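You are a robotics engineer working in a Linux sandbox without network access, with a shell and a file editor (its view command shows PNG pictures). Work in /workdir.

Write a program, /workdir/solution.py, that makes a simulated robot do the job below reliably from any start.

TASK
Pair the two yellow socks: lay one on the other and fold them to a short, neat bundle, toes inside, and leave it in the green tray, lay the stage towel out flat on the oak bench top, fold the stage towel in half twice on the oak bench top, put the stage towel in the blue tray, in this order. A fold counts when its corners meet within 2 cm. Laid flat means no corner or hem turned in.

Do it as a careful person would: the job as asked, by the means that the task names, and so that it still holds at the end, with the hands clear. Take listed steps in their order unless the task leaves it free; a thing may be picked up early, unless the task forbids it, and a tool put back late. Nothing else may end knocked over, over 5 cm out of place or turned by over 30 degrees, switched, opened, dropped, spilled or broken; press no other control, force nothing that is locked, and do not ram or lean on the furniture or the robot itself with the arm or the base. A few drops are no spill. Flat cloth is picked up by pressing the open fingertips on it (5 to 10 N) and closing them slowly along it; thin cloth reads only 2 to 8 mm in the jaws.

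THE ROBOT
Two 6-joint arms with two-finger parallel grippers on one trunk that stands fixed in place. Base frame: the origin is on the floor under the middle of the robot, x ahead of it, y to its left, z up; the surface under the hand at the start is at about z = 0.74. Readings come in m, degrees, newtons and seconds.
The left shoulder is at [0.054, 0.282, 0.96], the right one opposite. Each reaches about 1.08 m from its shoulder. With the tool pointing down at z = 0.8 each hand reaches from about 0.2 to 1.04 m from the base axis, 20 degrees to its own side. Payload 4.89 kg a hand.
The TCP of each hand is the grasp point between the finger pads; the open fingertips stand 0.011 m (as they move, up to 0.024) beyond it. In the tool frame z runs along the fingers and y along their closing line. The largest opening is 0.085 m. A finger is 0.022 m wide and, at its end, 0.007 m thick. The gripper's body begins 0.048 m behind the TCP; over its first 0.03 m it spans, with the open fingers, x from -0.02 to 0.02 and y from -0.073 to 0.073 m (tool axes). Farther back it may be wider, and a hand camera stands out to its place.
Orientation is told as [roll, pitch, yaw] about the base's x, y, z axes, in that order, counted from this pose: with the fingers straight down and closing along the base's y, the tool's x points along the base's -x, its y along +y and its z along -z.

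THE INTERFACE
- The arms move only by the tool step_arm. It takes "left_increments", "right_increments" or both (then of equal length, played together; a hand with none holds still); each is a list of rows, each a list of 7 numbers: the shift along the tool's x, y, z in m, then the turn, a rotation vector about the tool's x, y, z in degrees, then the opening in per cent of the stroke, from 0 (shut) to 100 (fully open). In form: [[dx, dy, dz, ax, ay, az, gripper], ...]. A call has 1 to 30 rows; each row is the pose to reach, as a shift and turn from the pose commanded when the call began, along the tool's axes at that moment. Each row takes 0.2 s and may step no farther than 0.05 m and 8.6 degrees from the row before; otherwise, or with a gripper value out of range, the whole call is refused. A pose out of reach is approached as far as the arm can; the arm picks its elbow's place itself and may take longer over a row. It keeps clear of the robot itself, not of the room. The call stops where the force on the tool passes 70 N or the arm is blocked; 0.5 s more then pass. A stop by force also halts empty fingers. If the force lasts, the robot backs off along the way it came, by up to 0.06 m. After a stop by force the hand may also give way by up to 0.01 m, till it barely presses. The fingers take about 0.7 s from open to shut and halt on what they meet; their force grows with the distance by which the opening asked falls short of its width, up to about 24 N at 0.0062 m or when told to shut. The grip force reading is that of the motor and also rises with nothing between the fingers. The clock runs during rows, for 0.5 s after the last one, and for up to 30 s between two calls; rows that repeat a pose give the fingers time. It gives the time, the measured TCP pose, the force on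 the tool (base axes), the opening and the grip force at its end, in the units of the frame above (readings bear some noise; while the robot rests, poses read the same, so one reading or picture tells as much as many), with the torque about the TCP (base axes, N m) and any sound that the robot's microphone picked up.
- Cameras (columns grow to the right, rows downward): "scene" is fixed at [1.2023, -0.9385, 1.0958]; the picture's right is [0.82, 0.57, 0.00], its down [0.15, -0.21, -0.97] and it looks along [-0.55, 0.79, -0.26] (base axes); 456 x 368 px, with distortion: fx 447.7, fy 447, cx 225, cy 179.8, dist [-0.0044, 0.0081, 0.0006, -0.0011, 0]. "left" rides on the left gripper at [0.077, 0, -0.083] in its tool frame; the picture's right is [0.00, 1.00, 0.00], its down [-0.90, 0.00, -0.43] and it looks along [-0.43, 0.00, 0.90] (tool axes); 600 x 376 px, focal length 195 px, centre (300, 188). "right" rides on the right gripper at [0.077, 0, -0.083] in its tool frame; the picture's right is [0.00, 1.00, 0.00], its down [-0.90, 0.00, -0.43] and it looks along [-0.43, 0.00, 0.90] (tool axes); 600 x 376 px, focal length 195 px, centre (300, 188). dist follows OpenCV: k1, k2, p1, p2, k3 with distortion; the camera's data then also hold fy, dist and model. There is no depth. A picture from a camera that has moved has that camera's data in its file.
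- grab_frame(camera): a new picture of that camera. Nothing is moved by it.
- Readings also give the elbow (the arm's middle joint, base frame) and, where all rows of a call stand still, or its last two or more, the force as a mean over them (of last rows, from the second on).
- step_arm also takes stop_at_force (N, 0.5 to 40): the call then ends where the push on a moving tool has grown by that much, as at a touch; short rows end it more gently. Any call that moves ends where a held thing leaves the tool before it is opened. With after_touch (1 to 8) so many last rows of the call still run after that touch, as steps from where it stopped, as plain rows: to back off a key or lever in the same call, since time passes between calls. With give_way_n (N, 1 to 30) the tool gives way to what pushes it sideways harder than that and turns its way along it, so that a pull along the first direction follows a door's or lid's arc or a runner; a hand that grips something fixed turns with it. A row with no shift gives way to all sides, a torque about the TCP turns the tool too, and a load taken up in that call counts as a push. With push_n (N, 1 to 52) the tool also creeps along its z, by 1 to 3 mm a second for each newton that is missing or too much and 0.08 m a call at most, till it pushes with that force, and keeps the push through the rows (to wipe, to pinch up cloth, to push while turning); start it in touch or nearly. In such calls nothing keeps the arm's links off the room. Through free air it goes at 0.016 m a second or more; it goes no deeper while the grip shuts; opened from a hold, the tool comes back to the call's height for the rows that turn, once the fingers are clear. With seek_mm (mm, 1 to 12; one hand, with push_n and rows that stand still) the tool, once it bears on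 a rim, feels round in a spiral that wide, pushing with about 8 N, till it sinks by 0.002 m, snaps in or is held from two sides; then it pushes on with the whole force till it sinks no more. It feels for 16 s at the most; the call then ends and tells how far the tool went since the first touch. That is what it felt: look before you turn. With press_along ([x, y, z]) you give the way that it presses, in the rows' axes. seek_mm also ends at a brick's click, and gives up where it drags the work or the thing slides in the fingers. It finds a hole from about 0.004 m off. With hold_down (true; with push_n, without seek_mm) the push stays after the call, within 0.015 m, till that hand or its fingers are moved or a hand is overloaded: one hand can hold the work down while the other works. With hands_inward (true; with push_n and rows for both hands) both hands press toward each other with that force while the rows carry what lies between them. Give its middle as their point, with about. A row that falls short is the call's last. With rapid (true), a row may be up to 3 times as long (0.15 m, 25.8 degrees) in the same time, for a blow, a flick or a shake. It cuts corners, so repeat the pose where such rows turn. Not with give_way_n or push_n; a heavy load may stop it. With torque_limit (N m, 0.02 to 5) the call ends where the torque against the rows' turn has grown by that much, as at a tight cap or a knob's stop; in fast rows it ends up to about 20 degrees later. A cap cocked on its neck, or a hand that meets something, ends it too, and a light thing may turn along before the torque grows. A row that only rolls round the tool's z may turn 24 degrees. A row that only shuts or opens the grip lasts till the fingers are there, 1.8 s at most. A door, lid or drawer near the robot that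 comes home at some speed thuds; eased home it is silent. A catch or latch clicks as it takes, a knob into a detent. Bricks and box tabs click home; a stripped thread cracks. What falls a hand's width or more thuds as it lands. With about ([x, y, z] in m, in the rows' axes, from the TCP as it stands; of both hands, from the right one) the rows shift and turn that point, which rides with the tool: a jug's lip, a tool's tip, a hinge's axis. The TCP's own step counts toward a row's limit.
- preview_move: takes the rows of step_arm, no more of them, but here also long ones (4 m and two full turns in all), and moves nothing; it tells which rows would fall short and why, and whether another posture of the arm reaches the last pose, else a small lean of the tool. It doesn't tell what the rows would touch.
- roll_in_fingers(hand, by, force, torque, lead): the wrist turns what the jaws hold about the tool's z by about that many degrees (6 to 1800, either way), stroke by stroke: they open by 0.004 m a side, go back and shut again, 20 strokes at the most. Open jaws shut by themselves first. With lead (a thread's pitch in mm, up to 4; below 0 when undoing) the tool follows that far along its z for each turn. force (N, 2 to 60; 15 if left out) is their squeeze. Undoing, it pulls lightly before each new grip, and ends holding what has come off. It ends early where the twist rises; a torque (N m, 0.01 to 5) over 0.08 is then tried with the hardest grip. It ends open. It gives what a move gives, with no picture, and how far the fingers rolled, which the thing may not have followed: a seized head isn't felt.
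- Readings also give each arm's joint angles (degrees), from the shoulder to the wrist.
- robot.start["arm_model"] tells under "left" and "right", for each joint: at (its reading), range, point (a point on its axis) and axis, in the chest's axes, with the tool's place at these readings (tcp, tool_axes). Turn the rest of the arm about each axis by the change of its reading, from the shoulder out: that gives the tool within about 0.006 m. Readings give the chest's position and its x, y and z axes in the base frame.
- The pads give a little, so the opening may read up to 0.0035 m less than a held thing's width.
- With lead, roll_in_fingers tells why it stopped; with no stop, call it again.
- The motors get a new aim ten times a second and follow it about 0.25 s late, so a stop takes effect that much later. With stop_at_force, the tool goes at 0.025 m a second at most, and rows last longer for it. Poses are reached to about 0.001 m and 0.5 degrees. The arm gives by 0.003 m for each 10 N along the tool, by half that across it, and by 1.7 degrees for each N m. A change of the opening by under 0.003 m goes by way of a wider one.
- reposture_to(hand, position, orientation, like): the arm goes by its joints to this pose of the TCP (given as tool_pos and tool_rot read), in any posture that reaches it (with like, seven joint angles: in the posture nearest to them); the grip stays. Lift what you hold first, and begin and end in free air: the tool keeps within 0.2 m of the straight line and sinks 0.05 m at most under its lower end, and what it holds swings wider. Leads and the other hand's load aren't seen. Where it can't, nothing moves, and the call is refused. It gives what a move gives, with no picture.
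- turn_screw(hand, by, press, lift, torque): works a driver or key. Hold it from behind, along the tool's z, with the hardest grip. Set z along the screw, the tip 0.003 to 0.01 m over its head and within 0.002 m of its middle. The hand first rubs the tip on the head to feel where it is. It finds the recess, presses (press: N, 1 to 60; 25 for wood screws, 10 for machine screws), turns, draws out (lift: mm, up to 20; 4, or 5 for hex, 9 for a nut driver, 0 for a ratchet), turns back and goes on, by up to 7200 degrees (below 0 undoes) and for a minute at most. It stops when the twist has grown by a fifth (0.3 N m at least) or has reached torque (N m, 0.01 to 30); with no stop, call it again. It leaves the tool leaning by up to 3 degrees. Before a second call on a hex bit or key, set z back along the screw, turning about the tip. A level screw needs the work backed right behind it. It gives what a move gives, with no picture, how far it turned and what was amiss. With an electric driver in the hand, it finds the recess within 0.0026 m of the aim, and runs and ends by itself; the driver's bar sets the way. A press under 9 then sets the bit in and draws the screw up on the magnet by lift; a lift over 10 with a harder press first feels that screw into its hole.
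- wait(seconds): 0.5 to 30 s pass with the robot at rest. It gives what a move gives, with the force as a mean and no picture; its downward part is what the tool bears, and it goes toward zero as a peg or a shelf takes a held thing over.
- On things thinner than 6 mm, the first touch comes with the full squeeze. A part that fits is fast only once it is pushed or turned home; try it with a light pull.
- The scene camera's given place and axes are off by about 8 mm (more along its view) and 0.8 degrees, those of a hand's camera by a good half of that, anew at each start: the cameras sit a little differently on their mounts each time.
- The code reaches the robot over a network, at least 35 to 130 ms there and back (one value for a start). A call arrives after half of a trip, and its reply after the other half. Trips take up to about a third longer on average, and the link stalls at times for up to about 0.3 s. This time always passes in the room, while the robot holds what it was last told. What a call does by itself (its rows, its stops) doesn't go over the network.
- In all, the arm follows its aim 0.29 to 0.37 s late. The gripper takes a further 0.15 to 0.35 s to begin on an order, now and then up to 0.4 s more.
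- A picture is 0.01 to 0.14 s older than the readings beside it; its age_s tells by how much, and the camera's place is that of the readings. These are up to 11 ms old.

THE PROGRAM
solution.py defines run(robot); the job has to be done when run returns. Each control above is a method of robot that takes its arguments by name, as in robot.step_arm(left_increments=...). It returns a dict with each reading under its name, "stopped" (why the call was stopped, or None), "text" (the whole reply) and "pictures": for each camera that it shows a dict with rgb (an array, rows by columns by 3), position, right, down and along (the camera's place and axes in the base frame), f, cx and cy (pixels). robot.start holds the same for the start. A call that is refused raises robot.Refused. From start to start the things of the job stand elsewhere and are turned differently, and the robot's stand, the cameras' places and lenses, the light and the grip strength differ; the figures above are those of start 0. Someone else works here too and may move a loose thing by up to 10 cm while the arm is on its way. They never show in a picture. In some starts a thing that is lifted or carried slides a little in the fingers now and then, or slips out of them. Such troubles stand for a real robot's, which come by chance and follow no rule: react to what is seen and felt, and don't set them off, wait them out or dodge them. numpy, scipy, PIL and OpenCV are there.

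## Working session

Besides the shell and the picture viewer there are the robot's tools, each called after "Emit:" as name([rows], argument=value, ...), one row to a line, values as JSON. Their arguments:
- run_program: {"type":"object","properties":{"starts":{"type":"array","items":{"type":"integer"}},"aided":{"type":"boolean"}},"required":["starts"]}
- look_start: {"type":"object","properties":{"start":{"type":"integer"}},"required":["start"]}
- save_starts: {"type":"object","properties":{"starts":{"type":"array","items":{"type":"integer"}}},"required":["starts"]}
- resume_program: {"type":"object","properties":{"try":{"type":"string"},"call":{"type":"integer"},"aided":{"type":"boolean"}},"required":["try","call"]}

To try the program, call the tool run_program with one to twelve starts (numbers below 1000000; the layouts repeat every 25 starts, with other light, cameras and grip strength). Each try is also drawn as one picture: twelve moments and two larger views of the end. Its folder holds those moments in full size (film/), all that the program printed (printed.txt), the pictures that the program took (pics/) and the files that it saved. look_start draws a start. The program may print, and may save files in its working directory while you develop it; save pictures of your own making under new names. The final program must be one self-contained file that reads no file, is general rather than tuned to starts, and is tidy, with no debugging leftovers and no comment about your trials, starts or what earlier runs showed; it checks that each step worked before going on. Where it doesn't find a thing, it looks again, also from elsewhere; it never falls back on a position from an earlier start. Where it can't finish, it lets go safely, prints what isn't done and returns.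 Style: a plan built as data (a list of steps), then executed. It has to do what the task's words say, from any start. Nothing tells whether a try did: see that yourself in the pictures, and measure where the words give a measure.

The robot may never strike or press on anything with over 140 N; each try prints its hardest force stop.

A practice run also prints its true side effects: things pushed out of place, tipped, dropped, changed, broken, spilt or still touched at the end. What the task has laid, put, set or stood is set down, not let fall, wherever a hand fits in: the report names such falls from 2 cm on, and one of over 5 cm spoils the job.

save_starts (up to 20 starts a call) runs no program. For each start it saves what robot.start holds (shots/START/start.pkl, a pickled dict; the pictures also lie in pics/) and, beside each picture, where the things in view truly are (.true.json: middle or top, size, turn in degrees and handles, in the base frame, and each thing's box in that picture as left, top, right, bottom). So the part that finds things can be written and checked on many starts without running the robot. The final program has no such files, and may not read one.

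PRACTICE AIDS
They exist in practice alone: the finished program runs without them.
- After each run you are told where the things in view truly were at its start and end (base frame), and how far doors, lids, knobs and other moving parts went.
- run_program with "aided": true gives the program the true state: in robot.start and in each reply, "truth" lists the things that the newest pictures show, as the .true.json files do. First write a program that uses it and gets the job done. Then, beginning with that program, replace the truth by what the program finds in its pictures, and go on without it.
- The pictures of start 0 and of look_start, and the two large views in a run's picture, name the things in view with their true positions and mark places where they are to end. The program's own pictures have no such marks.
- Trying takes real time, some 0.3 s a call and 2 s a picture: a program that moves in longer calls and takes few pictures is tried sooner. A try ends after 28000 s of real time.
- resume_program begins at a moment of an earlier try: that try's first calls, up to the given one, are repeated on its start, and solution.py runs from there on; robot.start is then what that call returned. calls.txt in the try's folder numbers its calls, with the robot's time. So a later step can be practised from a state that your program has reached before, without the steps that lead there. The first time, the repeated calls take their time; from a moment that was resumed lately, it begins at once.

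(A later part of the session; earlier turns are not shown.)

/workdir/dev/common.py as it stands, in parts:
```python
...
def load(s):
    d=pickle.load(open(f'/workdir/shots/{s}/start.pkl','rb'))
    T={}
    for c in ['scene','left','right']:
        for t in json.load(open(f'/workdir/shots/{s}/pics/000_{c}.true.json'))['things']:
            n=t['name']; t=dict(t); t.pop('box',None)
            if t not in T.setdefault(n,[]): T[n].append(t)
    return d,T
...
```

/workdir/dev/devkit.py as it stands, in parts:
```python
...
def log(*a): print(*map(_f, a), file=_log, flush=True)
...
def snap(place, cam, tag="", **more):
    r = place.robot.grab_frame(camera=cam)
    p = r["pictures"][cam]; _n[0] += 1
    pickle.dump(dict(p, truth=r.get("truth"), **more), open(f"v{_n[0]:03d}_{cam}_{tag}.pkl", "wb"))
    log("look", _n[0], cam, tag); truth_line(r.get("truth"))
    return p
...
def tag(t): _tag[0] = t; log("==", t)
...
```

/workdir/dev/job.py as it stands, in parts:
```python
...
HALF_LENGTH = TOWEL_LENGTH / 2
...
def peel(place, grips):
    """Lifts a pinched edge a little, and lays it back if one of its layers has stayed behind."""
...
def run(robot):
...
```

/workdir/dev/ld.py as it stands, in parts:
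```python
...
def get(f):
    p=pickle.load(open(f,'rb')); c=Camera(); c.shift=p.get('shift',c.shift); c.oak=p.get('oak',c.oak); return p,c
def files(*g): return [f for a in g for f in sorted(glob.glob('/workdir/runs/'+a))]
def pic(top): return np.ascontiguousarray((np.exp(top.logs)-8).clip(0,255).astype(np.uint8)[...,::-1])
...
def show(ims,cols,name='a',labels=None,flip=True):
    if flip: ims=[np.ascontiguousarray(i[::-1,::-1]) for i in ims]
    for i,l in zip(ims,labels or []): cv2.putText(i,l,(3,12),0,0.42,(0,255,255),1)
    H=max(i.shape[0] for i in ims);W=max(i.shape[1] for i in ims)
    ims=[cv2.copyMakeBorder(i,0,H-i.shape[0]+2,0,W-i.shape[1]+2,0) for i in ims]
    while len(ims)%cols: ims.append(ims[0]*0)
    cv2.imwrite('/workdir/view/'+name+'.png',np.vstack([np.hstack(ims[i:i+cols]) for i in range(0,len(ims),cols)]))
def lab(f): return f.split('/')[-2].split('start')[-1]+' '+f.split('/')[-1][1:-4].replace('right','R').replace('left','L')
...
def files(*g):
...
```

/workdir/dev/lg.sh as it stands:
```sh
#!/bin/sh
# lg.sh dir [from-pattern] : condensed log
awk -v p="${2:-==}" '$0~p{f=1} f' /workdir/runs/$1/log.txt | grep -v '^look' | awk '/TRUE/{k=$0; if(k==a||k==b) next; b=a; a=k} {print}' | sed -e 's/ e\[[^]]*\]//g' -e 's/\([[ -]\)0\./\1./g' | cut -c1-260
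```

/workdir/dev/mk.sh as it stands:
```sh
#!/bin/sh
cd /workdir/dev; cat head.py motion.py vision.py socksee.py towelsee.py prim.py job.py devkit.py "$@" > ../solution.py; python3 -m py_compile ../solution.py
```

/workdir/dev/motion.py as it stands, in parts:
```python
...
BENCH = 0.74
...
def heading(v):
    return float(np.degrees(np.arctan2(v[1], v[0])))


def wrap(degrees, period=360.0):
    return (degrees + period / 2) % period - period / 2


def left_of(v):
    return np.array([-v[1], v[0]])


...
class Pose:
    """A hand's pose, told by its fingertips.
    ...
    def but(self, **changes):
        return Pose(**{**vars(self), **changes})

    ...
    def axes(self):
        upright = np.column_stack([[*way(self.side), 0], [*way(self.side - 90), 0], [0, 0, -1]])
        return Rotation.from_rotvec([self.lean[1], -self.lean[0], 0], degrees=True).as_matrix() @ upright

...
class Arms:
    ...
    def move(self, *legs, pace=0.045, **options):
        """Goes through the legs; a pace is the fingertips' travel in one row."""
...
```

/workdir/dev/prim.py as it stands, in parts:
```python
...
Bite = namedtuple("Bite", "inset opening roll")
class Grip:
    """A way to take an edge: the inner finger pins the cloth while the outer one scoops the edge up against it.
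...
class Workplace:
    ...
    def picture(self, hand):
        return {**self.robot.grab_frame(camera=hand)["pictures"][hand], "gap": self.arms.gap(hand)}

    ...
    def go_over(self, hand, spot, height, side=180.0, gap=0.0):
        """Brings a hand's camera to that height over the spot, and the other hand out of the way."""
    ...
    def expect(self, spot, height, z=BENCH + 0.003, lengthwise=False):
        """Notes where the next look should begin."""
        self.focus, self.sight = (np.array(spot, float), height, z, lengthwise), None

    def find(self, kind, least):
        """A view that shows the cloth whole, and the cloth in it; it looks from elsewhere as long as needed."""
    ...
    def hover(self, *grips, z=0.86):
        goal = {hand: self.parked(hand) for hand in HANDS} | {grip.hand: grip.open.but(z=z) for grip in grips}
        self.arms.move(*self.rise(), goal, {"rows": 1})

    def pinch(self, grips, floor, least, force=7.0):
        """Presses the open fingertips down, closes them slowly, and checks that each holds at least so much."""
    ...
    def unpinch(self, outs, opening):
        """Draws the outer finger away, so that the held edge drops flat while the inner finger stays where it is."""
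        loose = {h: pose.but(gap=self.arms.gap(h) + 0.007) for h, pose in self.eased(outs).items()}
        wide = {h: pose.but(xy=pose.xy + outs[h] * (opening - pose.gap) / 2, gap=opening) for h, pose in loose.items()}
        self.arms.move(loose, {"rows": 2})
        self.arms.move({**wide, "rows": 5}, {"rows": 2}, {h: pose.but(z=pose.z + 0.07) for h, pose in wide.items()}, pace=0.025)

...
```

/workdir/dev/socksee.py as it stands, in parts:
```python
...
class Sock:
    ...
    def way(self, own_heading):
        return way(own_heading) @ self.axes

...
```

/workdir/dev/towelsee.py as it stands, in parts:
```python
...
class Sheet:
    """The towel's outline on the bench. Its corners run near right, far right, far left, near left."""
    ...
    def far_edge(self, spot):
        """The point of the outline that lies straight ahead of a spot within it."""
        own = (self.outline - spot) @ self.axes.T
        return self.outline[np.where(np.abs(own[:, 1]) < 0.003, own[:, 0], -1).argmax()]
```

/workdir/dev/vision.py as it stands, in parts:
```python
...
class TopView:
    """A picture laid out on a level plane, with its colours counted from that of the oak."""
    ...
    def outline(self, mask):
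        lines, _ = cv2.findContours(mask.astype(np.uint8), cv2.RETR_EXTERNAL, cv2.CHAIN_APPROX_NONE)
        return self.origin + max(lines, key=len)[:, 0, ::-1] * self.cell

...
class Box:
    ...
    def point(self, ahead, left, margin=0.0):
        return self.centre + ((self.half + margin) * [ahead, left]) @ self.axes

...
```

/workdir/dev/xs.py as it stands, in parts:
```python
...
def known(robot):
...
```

View /workdir/view/a.png

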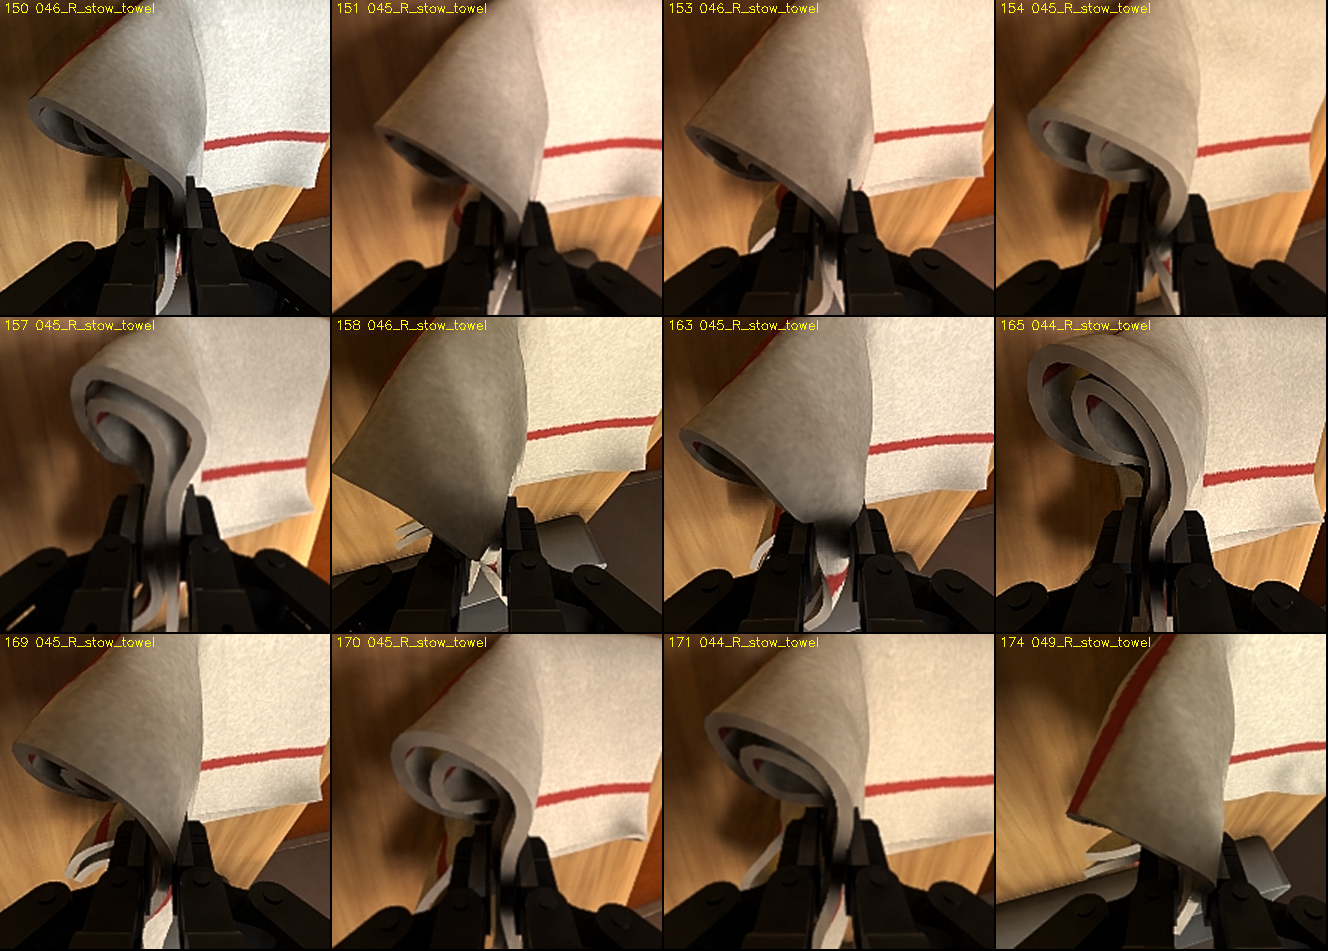

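```bash
cd /workdir/dev; ls -lt --time-style=+%H:%M e*.py x*.py old/ | head -50; ls ../runs | awk -F_ '{print $1}' | uniq -c | tr '\n' ' '; for f in x2.py x3.py x4.py x5.py x6.py; do echo "#### $f"; cat $f | cut -c1-200 | head -60; done
```

```text
-rw-r--r-- 1 agent agent 10948 15:46 xs.py
-rw-r--r-- 1 agent agent   833 15:02 x6.py
-rw-r--r-- 1 agent agent  1626 14:59 x5.py
-rw-r--r-- 1 agent agent  1433 14:52 x4.py
-rw-r--r-- 1 agent agent   130 14:50 xp.py
-rw-r--r-- 1 agent agent  1735 14:50 x3.py
-rw-r--r-- 1 agent agent  2417 13:35 x2.py
-rw-r--r-- 1 agent agent   774 12:41 x1.py
-rw-r--r-- 1 agent agent  2464 09:14 e11.py
-rw-r--r-- 1 agent agent  1832 08:50 e10.py
-rw-r--r-- 1 agent agent  1445 08:50 ex.py
-rw-r--r-- 1 agent agent  9362 08:22 e9.py
-rw-r--r-- 1 agent agent  8355 08:11 e8.py
-rw-r--r-- 1 agent agent  7679 07:59 e7.py
-rw-r--r-- 1 agent agent  4638 00:05 e6.py
-rw-r--r-- 1 agent agent  2292 23:42 e5.py
-rw-r--r-- 1 agent agent  1761 23:37 e4.py
-rw-r--r-- 1 agent agent  1674 23:33 e3.py
-rw-r--r-- 1 agent agent  1589 23:26 e2.py
-rw-r--r-- 1 agent agent  1032 23:21 e1.py

old/:
total 528
-rw-r--r-- 1 agent agent  4935 16:53 towelsee_031.py
-rw-r--r-- 1 agent agent 13395 16:53 prim_031.py
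-rw-r--r-- 1 agent agent 32951 16:53 job_031.py
-rw-r--r-- 1 agent agent 13395 15:46 prim_030.py
-rw-r--r-- 1 agent agent 31794 15:46 job_030.py
-rw-r--r-- 1 agent agent 12638 15:11 prim_024b.py
-rw-r--r-- 1 agent agent 30726 15:11 job_024b.py
-rw-r--r-- 1 agent agent 12638 15:04 prim_024.py
-rw-r--r-- 1 agent agent 30726 15:04 job_024.py
-rw-r--r-- 1 agent agent 12597 13:52 prim_023.py
-rw-r--r-- 1 agent agent 29119 13:52 job_023.py
-rw-r--r-- 1 agent agent 12597 13:16 prim_021.py
-rw-r--r-- 1 agent agent 26558 13:16 job_021.py
-rw-r--r-- 1 agent agent 10670 12:18 prim_019.py
-rw-r--r-- 1 agent agent 25218 12:18 job_019.py
-rw-r--r-- 1 agent agent  8073 09:22 vision.py
-rw-r--r-- 1 agent agent   890 09:22 tv.py
-rw-r--r-- 1 agent agent  3276 09:22 towelsee.py
-rw-r--r-- 1 agent agent   810 09:22 t3.py
-rw-r--r-- 1 agent agent   607 09:22 t2.py
-rw-r--r-- 1 agent agent  1590 09:22 t1.py
-rw-r--r-- 1 agent agent   850 09:22 sv.py
-rw-r--r-- 1 agent agent  3281 09:22 socksee.py
-rw-r--r-- 1 agent agent  4628 09:22 prim.py
-rw-r--r-- 1 agent agent   785 09:22 pk.py
-rw-r--r-- 1 agent agent  1173 09:22 o.py
-rw-r--r-- 1 agent agent  8510 09:22 motion.py
      1 004       3 005       6 006      12 007       4 008       4 009       4 010       4 011       4 012       4 013       1 014       1 015       1 016       1 017       2 018       4 019       8 020       8 021       4 022       8 023      12 024       1 025       1 026       1 027       1 028       1 029      12 030      12 031      12 032 #### x2.py

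def quarter_b(place):
    arms, sheet = place.arms, see_sheet(place)
    holds = {"left": Hold(0.03, Bite(0.036, 0.05, 10), 180, 22), "right": Hold(0.022, Bite(0.03, 0.045, 12), 180, 0)}
    grips = take_edge(place, {"left": sheet.corners[0], "right": sheet.corners[1]}, -sheet.axes[1], holds, 2)
    bar = Bar(arms, holds)
    peel(place, grips)
    fold_ahead(place, bar, bar.middle - sheet.axes[1] * 0.03, heading(sheet.axes[1]), TOWEL_WIDTH, 2)
quarter_b.__name__ = "quarter_towel"

def stow_b(place):
    top, cloth = place.find("towel", 0.012)
    sheet, heart = Sheet(top, cloth), top.grid[cloth].mean(axis=0)
    own = (sheet.outline - heart) @ sheet.axes.T
    edge = sheet.outline[np.where(np.abs(own[:, 1]) < 0.003, own[:, 0], -1).argmax()]
    grip = place.best((Grip("right", edge, sheet.axes[0], Bite(0.04, 0.055, roll), flip) for roll, flip in product((18, 13), (1, -1))), 270)
    place.go_over("right", place.boxes["blue"].centre, 0.42)
    tray = box_again(place, "blue")
    place.hover(grip)
    place.confirm(grip, "towel", top, cloth)
    place.pinch([grip], BENCH + 0.002, 0.003)
    peel(place, [grip])
    inward, wall = -tray.axes[1], tray.point(0, 1)
    lean = (grip.shut.lean @ left_of(grip.out))
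    def held(xy, height, angle): return {"right": Pose(xy, BENCH + height, grip.shut.side + angle - heading(grip.out), way(angle + 90) * lean)}
    pivot, goal = grip.shut.xy - grip.out * 0.11, np.array([tray.centre[0], heart[1] - 0.07])
    a0, a1 = heading(grip.out), heading(inward)
    place.arms.move(*[held(pivot + (goal - pivot) * t + way(a0 + (a1 - a0) * t) * 0.105, 0.055, a0 + (a1 - a0) * t) for t in np.arange(0, 7) / 6], pace=0.02)
    snap(place, "right", "swung_towel", shift=place.cameras["right"].shift, oak=place.cameras["right"].oak)
    end = tray.centre + inward * (HALF_LENGTH / 2 - grip.bite.inset)
    path = ((wall - inward * 0.04, 0.075), (wall + inward * 0.07, 0.075), (end - inward * 0.015, 0.04), (end, 0.024))
    place.arms.move(*[held(xy, height, a1) for xy, height in path], pace=0.02)
    place.unpinch({"right": inward}, grip.bite.inset + 0.017)
    place.expect(tray.centre, 0.28, BENCH + 0.019)
stow_b.__name__ = "stow_towel"

def main(robot):
    towel_only()
    if start_no() % 2:
        PLAN[-2] = PLAN[-2]._replace(action=quarter_b, check=lambda place: see_sheet(place) and GOOD)
        PLAN[-1] = PLAN[-1]._replace(action=stow_b)
    _run(robot)
#### x3.py

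def film(place, t):
    c = place.cameras["left"]
    snap(place, "left", "f_" + t + "_towel", shift=c.shift, oak=c.oak, focus=place.focus); snap(place, "scene", "s_" + t)

def main(robot):
    place = known(robot); tag("stow_towel")
    place.expect((0.72, place.middle + 0.06), 0.33, BENCH + 0.012)
    top, cloth = place.find("towel", 0.012)
    sheet, heart = Sheet(top, cloth), top.grid[cloth].mean(axis=0)
    grip = place.best((Grip("right", sheet.far_edge(heart), sheet.axes[0], Bite(0.04, 0.055, roll), flip)
                       for roll, flip in product((18, 13), (1, -1))), 270)
    tray = place.boxes["blue"]
    place.hover(grip)
    place.pinch([grip], BENCH + 0.002, 0.003)
    peel(place, [grip])
    inward, wall = -tray.axes[1], tray.point(0, 1)
    first, last, lean = heading(grip.out), heading(inward), grip.shut.lean @ left_of(grip.out)
    def held(xy, height, turn, back=0.0):
        return {"right": Pose(xy, BENCH + height, grip.shut.side + turn - first, way(turn + 90) * lean - way(turn) * back)}
    pivots = np.linspace(grip.shut.xy - grip.out * 0.11, (tray.centre[0], heart[1] - 0.07), 7)
    P = [held(pivot + way(turn) * 0.105, 0.055, turn, BACK0) for pivot, turn in zip(pivots, np.linspace(first, last, 7))]
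    place.arms.move(*P, pace=0.02)
    end = 2 * tray.half[1] - 0.07
    for i, (d, height, back) in enumerate(PATH):
        xy = wall + inward * (d if i < len(PATH) - 2 else end + d)
        place.arms.move({**held(xy, height, last, back), "left": Pose((0.68, xy[1] + 0.33), 0.9, 180, (0, -30))}, pace=0.02)
        if i > 0: film(place, str(i))
    place.unpinch({"right": inward}, grip.bite.inset + 0.017)
    place.expect(tray.centre, 0.28, BENCH + 0.019); place.find("towel", 0.012)
#### x4.py

def film(place, t):
    c = place.cameras["left"]
    snap(place, "left", "f_" + t + "_towel", shift=c.shift, oak=c.oak, focus=place.focus); snap(place, "scene", "s_" + t)

def main(robot):
    place = known(robot); tag("stow_towel")
    arms = place.arms; p = arms.pose["right"] = arms.measured("right", 0.0); tray = place.boxes["blue"]
    out = way(p.side - 270); shut = p.but(xy=p.xy + out * 0.035); heart = shut.xy - out * 0.08
    place.expect(heart, 0.3)
    inward, wall = -tray.axes[1], tray.point(0, 1)
    first, last, lean = heading(out), heading(inward), shut.lean @ left_of(out)
    def held(xy, height, turn, back=0.0):
        return {"right": Pose(xy, BENCH + height, shut.side + turn - first, way(turn + 90) * lean - way(turn) * back)}
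    pivots = np.linspace(shut.xy - out * 0.11, (tray.centre[0], heart[1] - 0.07), 7)
    P = [held(pivot + way(turn) * 0.105, 0.055, turn, BACK0) for pivot, turn in zip(pivots, np.linspace(first, last, 7))]
    place.arms.move(*P, pace=0.02)
    end = 2 * tray.half[1] - 0.07
    for i, (d, height, back) in enumerate(PATH):
        xy = wall + inward * (d if i < len(PATH) - 2 else end + d)
        place.arms.move({**held(xy, height, last, back), "left": Pose((0.68, xy[1] + 0.33), 0.9, 180, (0, -30))}, pace=0.02)
        if i > 0: film(place, str(i))
    place.unpinch({"right": inward}, 0.057)
    place.expect(tray.centre, 0.28, BENCH + 0.019); place.find("towel", 0.012)
#### x5.py

def main(robot):
    import re
    place = Workplace(robot); A = place.arms
    A.move({"left": Pose((0.6, 0.1), 0.92), "right": Pose((0.9, -0.35), 0.92)})
    def preview(*legs):
        rows = [{h: in_reach(h, leg[h]) for h in HANDS} for leg in legs]
        t = robot.preview_move(**A.increments(rows))["text"]
        m = re.findall(r"row (\d+): ([^;]*?); short by ([\d.]+) m", t)
        log(t[:400].replace("\n", " | "))
        return " ".join(f"{'X' if 'other arm' in w else 'r'}{r}:{float(d)*1000:.0f}" for r, w, d in m) or ("?" if "short" in t else ".")
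    for c in (-0.2, -0.15, -0.08, -0.02, 0.03):
        out = []
        for nod, roll in ((0, 6), (10, 6), (20, 6), (0, 0), (10, 0)):
            def at(y, z, roll, gap=0.0):
                return {h: in_reach(h, Pose((x, c + y), z, 180, (n, roll), gap), way(0), 44) for h, x, n in (("left", 0.605, nod), ("right", 0.985, 0))}
            P = [at(-0.145, 0.85, roll, 0.04), at(-0.145, 0.745, roll, 0.04), at(-0.165, 0.776, 0), at(-0.09, 0.83, 0), at(-0.03, 0.86, 0), at(0.09, 0.76, 0), at(0.11, 0.76, 0, 0.05), at(0.11, 0.83, 0
            out.append(preview(*P))
        print(c, out, [int(np.linalg.norm(p["right"].lean)) for p in P])
    for y in (-0.16, -0.05, 0.06):
        out = []
        for nod in (0, 8, 16):
            def at(x, z, gap=0.0):
                return {h: Pose((x, y + 0.05 * LEFTWARD[h]), z, 180 - 90 * LEFTWARD[h], (0, -nod * LEFTWARD[h]), gap) for h in HANDS}
            out.append(preview(at(0.58, 0.85, 0.04), at(0.58, 0.745, 0.04), at(0.43, 0.79), at(0.63, 0.92), at(0.82, 0.76, 0.05)))
        print("fold2", y, out)
#### x6.py

def main(robot):
    place = known(robot); tag("stow_towel"); arms = place.arms
    place.expect((0.72, place.middle + 0.06), 0.33, BENCH + 0.012)
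    top, cloth = place.find("towel", 0.012); sheet = Sheet(top, cloth); snap(place, "scene", "s_0")
    a, b = sheet.corners[0], sheet.corners[1]; along = unit(b - a); inward = left_of(along)
    spots = [a + along * d + inward * 0.006 for d in np.arange(0.015, 0.21, 0.024)]
    for i, spot in enumerate(spots):
        p = Pose(spot, BENCH + 0.045, 180 + heading(along))
        arms.move({"right": p}, {"right": p.but(z=BENCH + 0.007), "pace": 0.015}, {"rows": 2})
        if i == 4: snap(place, "scene", "s_1")
        arms.move({"right": p, "pace": 0.03})
    place.expect((0.72, place.middle + 0.06), 0.33, BENCH + 0.012); place.find("towel", 0.012); snap(place, "scene", "s_2")
```

```bash
cd /workdir/dev; python3 stub.py '032_*'; for s in 150 154 163 170; do t=$(awk '/== stow_towel/{exit} /^\[/{l=$1} END{print l}' ../runs/032_start$s/log.txt | tr -d '['); echo "$s t=$t"; grep -n -B1 -A2 " ${t%.*}\." ../runs/032_start$s/calls.txt | head -6; done; head -3 ../runs/032_start150/calls.txt
```

```text
150 t=277.5
130-130 273.7 s step_arm
131:131 277.5 s step_arm
132:132 277.6 s grab_frame
133-133 280.5 s step_arm
134-134 280.6 s grab_frame
154 t=253.7
126-126 251.7 s step_arm
127:127 253.7 s step_arm
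128:128 253.8 s grab_frame
129-129 256.7 s step_arm
130-130 256.7 s grab_frame
163 t=280.2
129-129 276.7 s step_arm
130:130 280.2 s step_arm
131:131 280.2 s grab_frame
132-132 284.2 s step_arm
133-133 284.3 s grab_frame
170 t=267.1
126-126 265.0 s step_arm
127:127 267.1 s step_arm
128:128 267.1 s grab_frame
129-129 270.1 s step_arm
130-130 270.1 s grab_frame
1 3.0 s step_arm
2 3.1 s grab_frame
3 3.2 s grab_frame
```

```bash
cd /workdir/dev; cat > x7.py <<'E'

def film(place, t):
    snap(place, "scene", "s_" + t)

def by_crease(place, bite, shift=0.0, sink=0.0):
    arms = place.arms
    top, cloth = place.find("towel", 0.012)
    sheet, heart = Sheet(top, cloth), top.grid[cloth].mean(axis=0)
    own = (sheet.outline - heart) @ sheet.axes.T
    edge = sheet.outline[np.where(np.abs(own[:, 0] - shift) < 0.003, -own[:, 1], -1).argmax()]
    grip = Grip("right", edge, -sheet.axes[1], bite, -1); log(grip.open.side, grip.open.lean)
    tray = place.boxes["blue"]
    place.hover(grip)
    place.pinch([grip], BENCH + 0.002, 0.003)
    film(place, "0")
    length = 0.15; start = grip.shut
    hang, high = length - bite.inset, BENCH + length + 0.03
    inward = tray.axes[0]
    turn = wrap(heading(inward) - heading(grip.out))
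    lifts = ((0.27, BENCH + 0.02 + 0.5 * hang), (0.5, BENCH + 0.02 + 0.87 * hang), (0.7, high))
    arms.move(*[{"right": start.but(xy=start.xy - grip.out * hang * back, z=z, lean=start.lean * k), "pace": 0.02} for (back, z), k in zip(lifts, (.7, .3, 0))])
    film(place, "1"); place.picture("right")
    wall, end = tray.point(-1, 0), tray.centre + inward * (length / 2 - 0.008 - bite.inset)
    pose = Pose(wall - inward * 0.04, high, start.side + turn)
    arms.move({"right": pose}, {"rows": 2}, pace=0.03)
    film(place, "2")
    path = ((wall - inward * 0.03, BENCH + 0.025 + hang), (wall + inward * 0.28 * hang, tray.top + 0.6 * hang),
            (end - inward * 0.22 * hang, tray.top + 0.02), (end, BENCH + 0.024))
    for i, (xy, z) in enumerate(path):
        arms.move({"right": pose.but(xy=xy, z=z), "pace": 0.02})
        if i: film(place, "p%d" % i)
    place.unpinch({"right": inward}, bite.inset + 0.015)
    place.expect(tray.centre, 0.28, BENCH + 0.019); place.find("towel", 0.012); film(place, "9")

def main(robot):
    place = known(robot); tag("stow_towel")
    place.expect((0.71, place.middle + 0.04), 0.33, BENCH + 0.012)
    experiment(place)
E
cat > xp.py <<'E'

def experiment(place): by_crease(place, Bite(0.04, 0.06, 20))
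E
./mk.sh xs.py x7.py xp.py
```

```text
(no output)
```

Emit:
resume_program(try="032_start150", call=131, aided=true)

```text
start 150: the program ran to its end; ended at 308 s after 24 calls; force stops 0; side effects: none; picture: runs/033_start150/film.png
truly, at the start (base frame, m): green tray inside top [0.943, -0.358, 0.744], turned -87.0 degrees; yellow sock middle [0.729, 0.008, 0.742]; yellow sock middle [0.891, 0.009, 0.743]; stage towel middle [0.809, 0.403, 0.768]; oak bench top top [0.949, -0.15, 0.74], turned -90.0 degrees; blue tray inside top [0.711, -0.434, 0.744], turned -89.0 degrees; blue tray middle [0.711, -0.434, 0.757], turned -89.0 degrees; grey basket middle [0.832, 0.406, 0.775], turned -94.0 degrees
truly, at the end (base frame, m): green tray inside top [0.943, -0.358, 0.744], turned -87.0 degrees; yellow sock middle [0.945, -0.366, 0.76]; yellow sock middle [0.95, -0.366, 0.76]; stage towel middle [0.686, -0.434, 0.759]; oak bench top top [0.949, -0.15, 0.74], turned -90.0 degrees; blue tray inside top [0.711, -0.434, 0.744], turned -89.0 degrees; blue tray middle [0.711, -0.434, 0.757], turned -89.0 degrees; green tray middle [0.943, -0.358, 0.757], turned -87.0 degrees; grey basket middle [0.83, 0.406, 0.775], turned -94.0 degrees
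```

```bash
cd /workdir/dev; cat > ev.py <<'E'
# ev.py run... : scene crops and last top view of a stow experiment
exec(open('/workdir/dev/ld.py').read())
ims=[];L=[]
for r in sys.argv[1:]:
    row=[]
    for f in files(r+'/v*scene*'):
        p=pickle.load(open(f,'rb')); q=things=[t for t in p['truth'] if t['name']=='stage towel']
        P=np.array(q[0]['centre'] if q else [.7,-.4,.76]); d=P-np.array(p['position']); z=d@np.array(p['along'])
        cx,cy=int(p['cx']+p['f']*(d@np.array(p['right']))/z),int(p['cy']+p['f']*(d@np.array(p['down']))/z); h=int(p['f']*.17/z)
        im=cv2.copyMakeBorder(np.ascontiguousarray(p['rgb'][...,::-1]),h,h,h,h,0)[cy:cy+2*h,cx:cx+2*h]
        row.append(cv2.resize(im,(300,300),interpolation=cv2.INTER_CUBIC)); L.append(lab(f))
    f=files(r+':right')[0]; p,c=get(f); ctr=np.array(p['focus'][0])
    t=TopView(p,c,[(ctr[0]-.15,ctr[0]+.15),(ctr[1]-.15,ctr[1]+.15)],.758,.001); im=pic(t)[::-1,::-1][:300,:300]
    row.append(np.ascontiguousarray(np.clip(255*(im/np.percentile(im,99.5))**1.7,0,255).astype(np.uint8))); L.append(lab(f))
    ims+=row
show(ims,4,'a',L,False)
E
python3 ev.py 033_start150; ./lg.sh 033_start150 | cut -c1-200
```

```text
== stow_towel
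[278.6 +930] n2   l: [.734, .023, .97] s180 l[.0, .0] F[-.1, .1, .0] gap .0 r: [.55, -.437, 1.05] s180 l[.0, .0] F[.9, -.4, -.3] gap .0
   TRUE  [.707, .001, .751] [[.605, -.082, .751], [.822, -.071, .748], [.8, .088, .754], [.589, .057, .743]] top .782 sides [.217, .161, .213, .14]
find towel [.71, .023] .33 area .035 cut .0
185.194 [-1.811, 19.918]
[281.6 +4] n11   l: [.55, .403, 1.05] s180 l[.0, .0] F[.6, -.2, .9] gap .0 r: [.715, -.071, .86] s185 l[-2.0, 20.0] F[.2, -.4, .2] gap 60.1
[283.0 +2] n4   r: [.715, -.071, .745] s185 l[-2.0, 20.0] F[-1.2, -.7, .6] gap 60.1
[285.9 +12] n11 {'push_n': 7.0}  r: [.713, -.05, .745] s185 l[-2.0, 20.0] F[1.0, -3.2, 9.2] gap 12.2
[286.9 +6] n2   r: [.713, -.05, .757] s185 l[-2.0, 20.0] F[.6, 1.1, 1.9] gap 10.3
   TRUE  [.707, .001, .754] [[.612, -.084, .765], [.815, -.071, .761], [.798, .087, .754], [.59, .053, .743]] top .786 sides [.203, .159, .211, .139]
[289.9 +13] n11   r: [.706, .027, .92] s185 l[.0, .0] F[.3, .6, -.7] gap 10.3
   TRUE  [.703, .02, .858] [[.634, -.04, .906], [.793, -.018, .898], [.802, .02, .896], [.62, .042, .808]] top .944 sides [.161, .039, .183, .083]
   TRUE  [.703, .02, .859] [[.633, -.04, .907], [.794, -.017, .899], [.802, .02, .897], [.656, .081, .833]] top .944 sides [.163, .038, .158, .123]
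[294.5 +17] n19   r: [.555, -.434, .92] s270 l[.0, .0] F[-.1, -.5, -.6] gap 9.9
   TRUE  [.561, -.434, .857] [[.498, -.464, .832], [.598, -.525, .914], [.607, -.35, .881], [.561, -.336, .896]] top .945 sides [.117, .175, .048, .143]
[295.8 +5] n3   r: [.565, -.434, .875] s270 l[.0, .0] F[.2, .1, -.4] gap 9.9
[297.3 +4] n4   r: [.626, -.434, .841] s270 l[.0, .0] F[-.2, -.1, -1.1] gap 9.9
   TRUE  [.598, -.439, .796] [[.552, -.535, .747], [.661, -.53, .833], [.659, -.345, .811], [.537, -.357, .748]] top .863 sides [.109, .185, .123, .179]
[299.0 +7] n5   r: [.711, -.434, .795] s270 l[.0, .0] F[-1.1, .7, -.7] gap 9.9
   TRUE  [.671, -.434, .769] [[.606, -.532, .769], [.742, -.53, .779], [.743, -.336, .78], [.596, -.344, .78]] top .816 sides [.136, .194, .147, .188]
[300.1 +5] n2   r: [.735, -.434, .764] s270 l[.0, .0] F[-2.1, .9, 3.8] gap 9.9
   TRUE  [.687, -.434, .761] [[.623, -.529, .766], [.762, -.53, .758], [.759, -.33, .764], [.601, -.351, .761]] top .803 sides [.139, .2, .159, .179]
[302.1 +8] n3   r: [.735, -.434, .765] s270 l[.0, .0] F[.2, -.0, .9] gap 17.0
[304.7 +6] n10   r: [.754, -.434, .835] s270 l[.0, .0] F[.6, .3, -.3] gap 54.6
[307.9 +2] n13   l: [.55, .403, 1.05] s180 l[.0, .0] F[.4, -.5, .3] gap .0 r: [.74, -.434, .92] s180 l[.0, .0] F[-.5, .8, -.2] gap .1
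   TRUE  [.686, -.434, .759] [[.622, -.535, .763], [.76, -.537, .753], [.758, -.326, .763], [.601, -.346, .755]] top .798 sides [.138, .211, .158, .19]
find towel [.708, -.434] .28 area .034 cut .0
```

View /workdir/view/a.png

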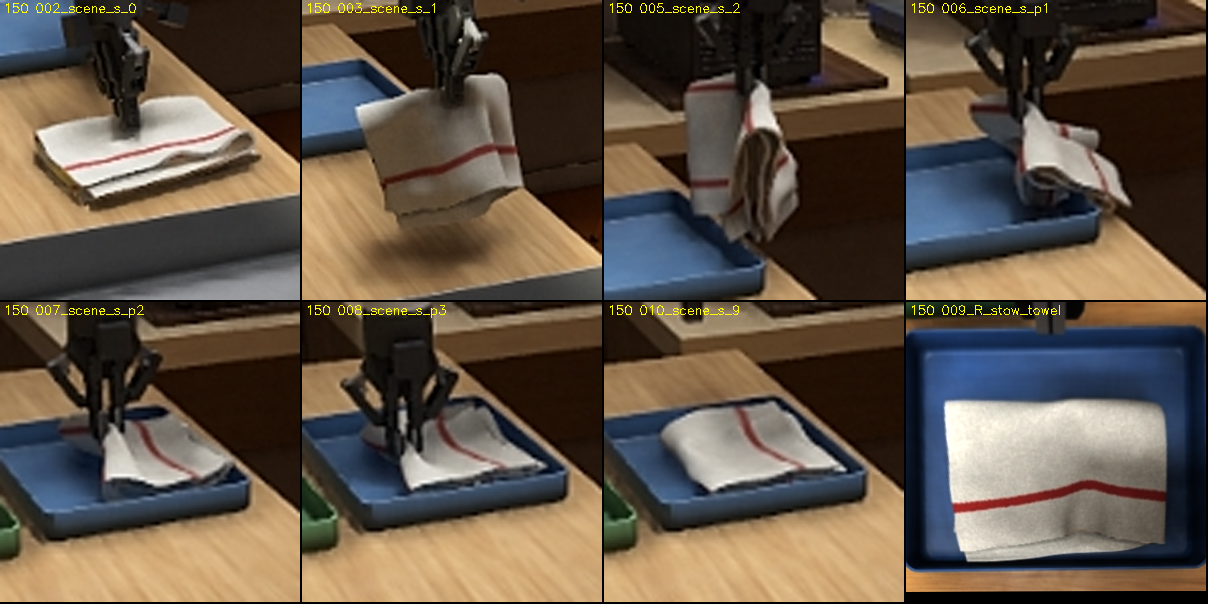

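```bash
cd /workdir/dev; cat >> x7.py <<'E'

def by_hems(place, bite, shift=0.0, path=None, swing=None):
    arms = place.arms
    top, cloth = place.find("towel", 0.012)
    sheet, heart = Sheet(top, cloth), top.grid[cloth].mean(axis=0)
    grip = Grip("right", sheet.far_edge(heart + sheet.axes[1] * shift), sheet.axes[0], bite, -1); log(grip.open.side, grip.open.lean)
    tray = place.boxes["blue"]
    place.hover(grip)
    place.pinch([grip], BENCH + 0.002, 0.003)
    film(place, "0")
    peel(place, [grip]); film(place, "1")
    inward, wall = -tray.axes[1], tray.point(0, 1) + tray.axes[0] * shift
    first, last, lean = heading(grip.out), heading(inward), grip.shut.lean @ left_of(grip.out)
    def held(xy, height, turn, back):
        return {"right": Pose(xy, BENCH + height, grip.shut.side + turn - first, way(turn + 90) * lean * (turn - last) / (first - last) - way(turn) * back)}
    r = 0.147 - bite.inset
    pivots = np.linspace(grip.shut.xy - grip.out * (r + .005), (wall[0], heart[1] - 0.07), 7)
    arms.move(*[held(pivot + way(turn) * r, 0.055, turn, 15) for pivot, turn in zip(pivots, np.linspace(first, last, 7))], pace=0.02)
    film(place, "2")
    end = tray.half[1] + HALF_LENGTH / 2 - grip.bite.inset
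    path = path or ((-0.04, 0.075, 30), (0.03, 0.1, 30), (0.09, 0.135, 30), (0.14, 0.135, 30), (end - 0.03, 0.075, 25), (end, 0.024, 10))
    for i, (depth, height, back) in enumerate(path):
        arms.move(held(wall + inward * depth, height, last, back), pace=0.02)
        if i in (1, 3, 4): film(place, "p%d" % i)
    place.unpinch({"right": inward}, grip.bite.inset + 0.012)
    place.expect(tray.centre, 0.28, BENCH + 0.019); place.find("towel", 0.012); film(place, "9")
E
cat > xp.py <<'E'

def experiment(place): by_hems(place, Bite(0.058, 0.072, 16), 0.012)
E
./mk.sh xs.py x7.py xp.py
```

```text
(no output)
```

Emit:
resume_program(try="032_start150", call=131, aided=true)

```text
start 150: the program ran to its end; ended at 310 s after 26 calls; force stops 0; side effects: none; picture: runs/034_start150/film.png
truly, at the start (base frame, m): green tray inside top [0.943, -0.358, 0.744], turned -87.0 degrees; yellow sock middle [0.729, 0.008, 0.742]; yellow sock middle [0.891, 0.009, 0.743]; stage towel middle [0.809, 0.403, 0.768]; oak bench top top [0.949, -0.15, 0.74], turned -90.0 degrees; blue tray inside top [0.711, -0.434, 0.744], turned -89.0 degrees; blue tray middle [0.711, -0.434, 0.757], turned -89.0 degrees; grey basket middle [0.832, 0.406, 0.775], turned -94.0 degrees
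truly, at the end (base frame, m): green tray inside top [0.943, -0.358, 0.744], turned -87.0 degrees; yellow sock middle [0.945, -0.366, 0.76]; yellow sock middle [0.95, -0.366, 0.76]; stage towel middle [0.711, -0.428, 0.759]; oak bench top top [0.949, -0.15, 0.74], turned -90.0 degrees; blue tray inside top [0.711, -0.434, 0.744], turned -89.0 degrees; blue tray middle [0.711, -0.434, 0.757], turned -89.0 degrees; green tray middle [0.943, -0.358, 0.757], turned -87.0 degrees; grey basket middle [0.83, 0.406, 0.775], turned -94.0 degrees
```

```bash
cd /workdir/dev; python3 ev.py 034_start150; ./lg.sh 034_start150 | cut -c1-200 | grep -v TRUE
```

```text
== stow_towel
[278.6 +6] n2   l: [.734, .023, .97] s180 l[.0, .0] F[-.1, .1, .0] gap .0 r: [.55, -.437, 1.05] s180 l[.0, .0] F[.9, -.4, -.3] gap .0
find towel [.71, .023] .33 area .035 cut .0
275.906 [-16.519, 4.194]
[282.1 +5] n14   l: [.55, .403, 1.05] s180 l[.0, .0] F[.1, -1.4, .0] gap .0 r: [.794, .019, .86] s276 l[-13.0, 6.0] F[.3, .0, -.7] gap 72.0
[283.6 +2] n4   r: [.794, .019, .745] s276 l[-16.0, 4.0] F[-.6, -.5, .4] gap 72.0
[287.9 +17] n11 {'push_n': 7.0}  r: [.769, .017, .745] s276 l[-17.0, 4.0] F[-2.7, -1.2, 11.0] gap 16.5
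[289.0 +5] n2   r: [.769, .017, .757] s276 l[-17.0, 4.0] F[.4, -.2, -.2] gap 15.9
[290.7 +10] n5   r: [.731, .014, .805] s276 l[-16.0, 4.0] F[.2, .6, -.1] gap 15.9
peel right 0 111
[294.4 +20] n14   r: [.72, -.16, .795] s180 l[.0, 15.0] F[.0, -.4, -.7] gap 7.7
[296.1 +10] n5   r: [.72, -.252, .815] s180 l[.0, 30.0] F[.0, -.1, .6] gap 7.7
[297.6 +6] n4   r: [.72, -.322, .84] s180 l[.0, 30.0] F[.1, -.6, -.8] gap 7.7
[299.1 +8] n4   r: [.72, -.381, .875] s180 l[.0, 30.0] F[.7, -.1, .1] gap 7.7
[300.4 +6] n3   r: [.72, -.432, .875] s180 l[.0, 30.0] F[-1.3, .6, -1.1] gap 7.7
[302.0 +8] n4   r: [.72, -.455, .815] s180 l[.0, 25.0] F[-.9, .1, .2] gap 7.7
[303.4 +6] n3   r: [.72, -.485, .764] s180 l[.0, 10.0] F[-.3, -.8, 1.0] gap 7.7
[304.6 +4] n3   r: [.72, -.485, .764] s180 l[.0, 10.0] F[-.1, -.0, .4] gap 14.9
[307.3 +7] n10   r: [.72, -.513, .834] s180 l[.0, 10.0] F[.4, -.3, .3] gap 70.5
[309.5 +3] n5   l: [.55, .403, 1.05] s180 l[.0, .0] F[.7, -.1, -.2] gap .0 r: [.74, -.434, .92] s180 l[.0, .0] F[.4, -.5, -.4] gap .4
find towel [.708, -.434] .28 area .032 cut .0
```

View /workdir/view/a.png

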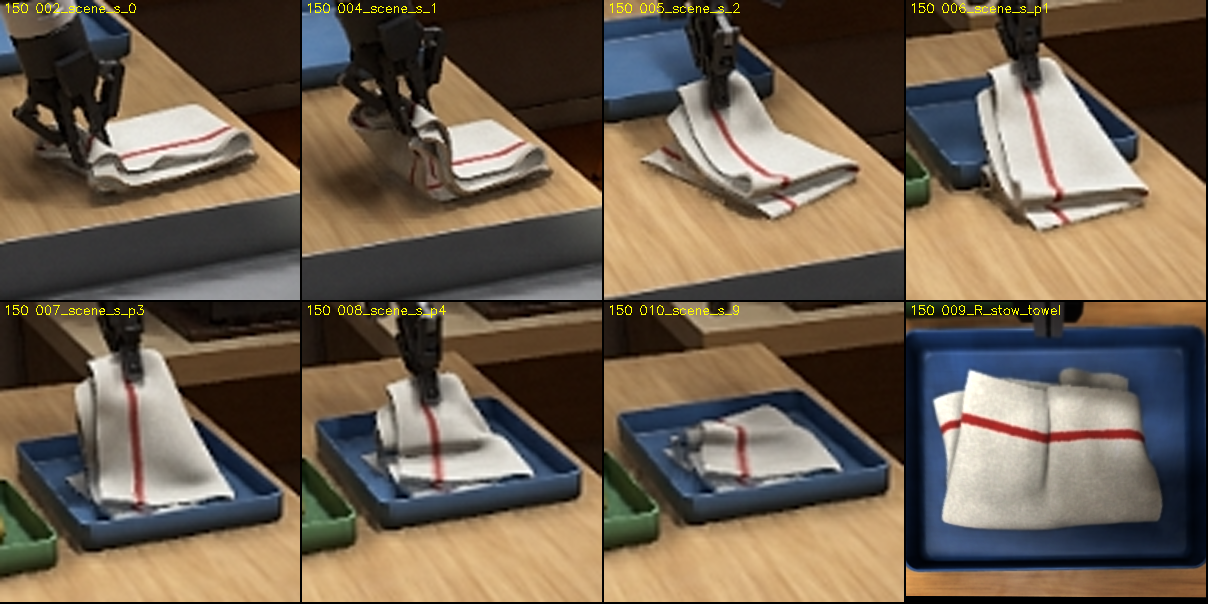

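```bash
cd /workdir/dev; cat >> x7.py <<'E'

def closeups(place, centre):
    for hand, dy in (("right", 0.0),):
        place.go_over("right", centre + (-0.07, 0.1), 0.17); place.picture("right")

def by_crease2(place, bite, carry, shift=0.0, path=None, high=0.155):
    arms = place.arms
    top, cloth = place.find("towel", 0.012)
    sheet, heart = Sheet(top, cloth), top.grid[cloth].mean(axis=0)
    own = (sheet.outline - heart) @ sheet.axes.T
    edge = sheet.outline[np.where(np.abs(own[:, 0] - shift) < 0.003, -own[:, 1], -1).argmax()]
    grip = Grip("right", edge, -sheet.axes[1], bite, -1); log(grip.open.side, grip.open.lean)
    tray = place.boxes["blue"]
    place.hover(grip)
    place.pinch([grip], BENCH + 0.002, 0.003)
    film(place, "0")
    first, inward = heading(grip.out), tray.axes[0]
    last = heading(inward)
    def held(xy, height, turn, back):
        return {"right": Pose(xy, BENCH + height, grip.shut.side + turn - first, -way(turn) * back)}
    arms.move(*[held(grip.shut.xy - grip.out * b, z, first, carry) for b, z in ((0.01, 0.05), (0.03, 0.1), (0.045, high))], pace=0.02)
    film(place, "1")
    wall, end = tray.point(-1, 0), tray.half[0] + 0.083 - bite.inset
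    arms.move(*[held(np.array(p), high, t, carry) for p, t in zip(np.linspace(arms.pose["right"].xy, wall, 7), np.linspace(first, last, 7))], {"rows": 2}, pace=0.03)
    film(place, "2")
    path = path or ((0.0, 0.12, carry), (0.05, 0.085, carry), (end - 0.03, 0.06, 30), (end, 0.02, 12))
    for i, (depth, height, back) in enumerate(path):
        arms.move(held(wall + inward * depth, height, last, back), pace=0.02)
        if i: film(place, "p%d" % i)
    place.unpinch({"right": inward}, bite.inset + 0.01)
    place.expect(tray.centre, 0.28, BENCH + 0.019); place.find("towel", 0.012); film(place, "9")
E
cat > xp.py <<'E'

def experiment(place): by_crease2(place, Bite(0.04, 0.06, 30), 50)
E
./mk.sh xs.py x7.py xp.py
```

```text
(no output)
```

Emit:
resume_program(try="032_start150", call=131, aided=true)

```text
start 150: the program ran to its end; ended at 308 s after 23 calls; force stops 0; side effects: none; picture: runs/035_start150/film.png
truly, at the start (base frame, m): green tray inside top [0.943, -0.358, 0.744], turned -87.0 degrees; yellow sock middle [0.729, 0.008, 0.742]; yellow sock middle [0.891, 0.009, 0.743]; stage towel middle [0.809, 0.403, 0.768]; oak bench top top [0.949, -0.15, 0.74], turned -90.0 degrees; blue tray inside top [0.711, -0.434, 0.744], turned -89.0 degrees; blue tray middle [0.711, -0.434, 0.757], turned -89.0 degrees; grey basket middle [0.832, 0.406, 0.775], turned -94.0 degrees
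truly, at the end (base frame, m): green tray inside top [0.943, -0.358, 0.744], turned -87.0 degrees; yellow sock middle [0.945, -0.366, 0.76]; yellow sock middle [0.95, -0.366, 0.76]; stage towel middle [0.681, -0.422, 0.763]; oak bench top top [0.949, -0.15, 0.74], turned -90.0 degrees; blue tray inside top [0.711, -0.434, 0.744], turned -89.0 degrees; blue tray middle [0.711, -0.434, 0.757], turned -89.0 degrees; green tray middle [0.943, -0.358, 0.757], turned -87.0 degrees; grey basket middle [0.83, 0.406, 0.775], turned -94.0 degrees
```

```bash
cd /workdir/dev; python3 ev.py 035_start150; ./lg.sh 035_start150 | cut -c1-200
```

```text
== stow_towel
[278.6 +6] n2   l: [.734, .023, .97] s180 l[.0, .0] F[-.1, .1, .0] gap .0 r: [.55, -.437, 1.05] s180 l[.0, .0] F[.9, -.4, -.3] gap .0
   TRUE  [.707, .001, .751] [[.605, -.082, .751], [.822, -.071, .748], [.8, .088, .754], [.589, .057, .743]] top .782 sides [.217, .161, .213, .14]
find towel [.71, .023] .33 area .035 cut .0
185.906 [-3.087, 29.841]
[281.7 +4] n11   l: [.55, .403, 1.05] s180 l[.0, .0] F[.4, .0, .9] gap .0 r: [.717, -.071, .86] s186 l[-3.0, 30.0] F[.1, -.4, .4] gap 60.1
[283.1 +1] n4   r: [.717, -.071, .745] s186 l[-3.0, 30.0] F[1.2, -.2, .5] gap 60.1
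[286.6 +10] n11 {'push_n': 7.0}  r: [.715, -.05, .745] s186 l[-3.0, 30.0] F[-1.1, -.2, 11.4] gap 8.5
[287.6 +3] n2   r: [.715, -.05, .757] s186 l[-3.0, 30.0] F[.5, -.4, .6] gap 7.6
   TRUE  [.706, .008, .753] [[.615, -.082, .752], [.814, -.064, .754], [.797, .096, .754], [.587, .058, .743]] top .782 sides [.2, .161, .213, .143]
[290.2 +9] n9   r: [.71, -.005, .895] s186 l[-5.0, 50.0] F[.1, .5, -.4] gap 6.9
   TRUE  [.706, .006, .829] [[.646, -.067, .864], [.798, -.042, .874], [.705, .074, .78], [.618, .04, .794]] top .911 sides [.154, .149, .093, .111]
[295.1 +19] n21   r: [.595, -.434, .895] s270 l[-50.0, .0] F[-.3, -.9, -.5] gap 6.9
   TRUE  [.581, -.424, .829] [[.537, -.501, .807], [.637, -.495, .849], [.643, -.353, .868], [.577, -.345, .752]] top .911 sides [.1, .142, .066, .161]
[296.3 +5] n2   r: [.595, -.434, .86] s270 l[-50.0, .0] F[-.4, -.3, -.2] gap 6.9
[297.7 +5] n4   r: [.646, -.434, .825] s270 l[-50.0, .0] F[.0, -.2, .5] gap 6.9
   TRUE  [.597, -.427, .787] [[.559, -.525, .766], [.652, -.483, .76], [.667, -.356, .777], [.556, -.342, .743]] top .839 sides [.102, .128, .112, .183]
[299.2 +8] n4   r: [.721, -.434, .8] s270 l[-30.0, .0] F[.6, -.1, .4] gap 6.6
   TRUE  [.668, -.421, .769] [[.618, -.532, .751], [.72, -.483, .774], [.738, -.337, .78], [.602, -.333, .75]] top .815 sides [.113, .147, .136, .2]
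[300.8 +9] n3   r: [.751, -.434, .76] s270 l[-12.0, .0] F[-1.4, .8, 11.7] gap 6.8
   TRUE  [.688, -.422, .761] [[.634, -.528, .751], [.754, -.479, .759], [.762, -.333, .763], [.612, -.341, .747]] top .789 sides [.13, .146, .15, .188]
[302.1 +8] n3   r: [.751, -.434, .765] s270 l[-12.0, .0] F[.7, .0, 2.6] gap 13.7
[304.8 +9] n10   r: [.769, -.434, .835] s270 l[-12.0, .0] F[-.1, .8, -.1] gap 50.3
[308.0 +4] n13   l: [.55, .403, 1.05] s180 l[.0, .0] F[-.6, -.4, .6] gap .0 r: [.74, -.434, .92] s180 l[.0, .0] F[.4, -.5, .3] gap .0
   TRUE  [.681, -.422, .763] [[.628, -.534, .753], [.745, -.479, .763], [.757, -.335, .764], [.61, -.335, .747]] top .788 sides [.129, .144, .147, .2]
find towel [.708, -.434] .28 area .031 cut .0
```

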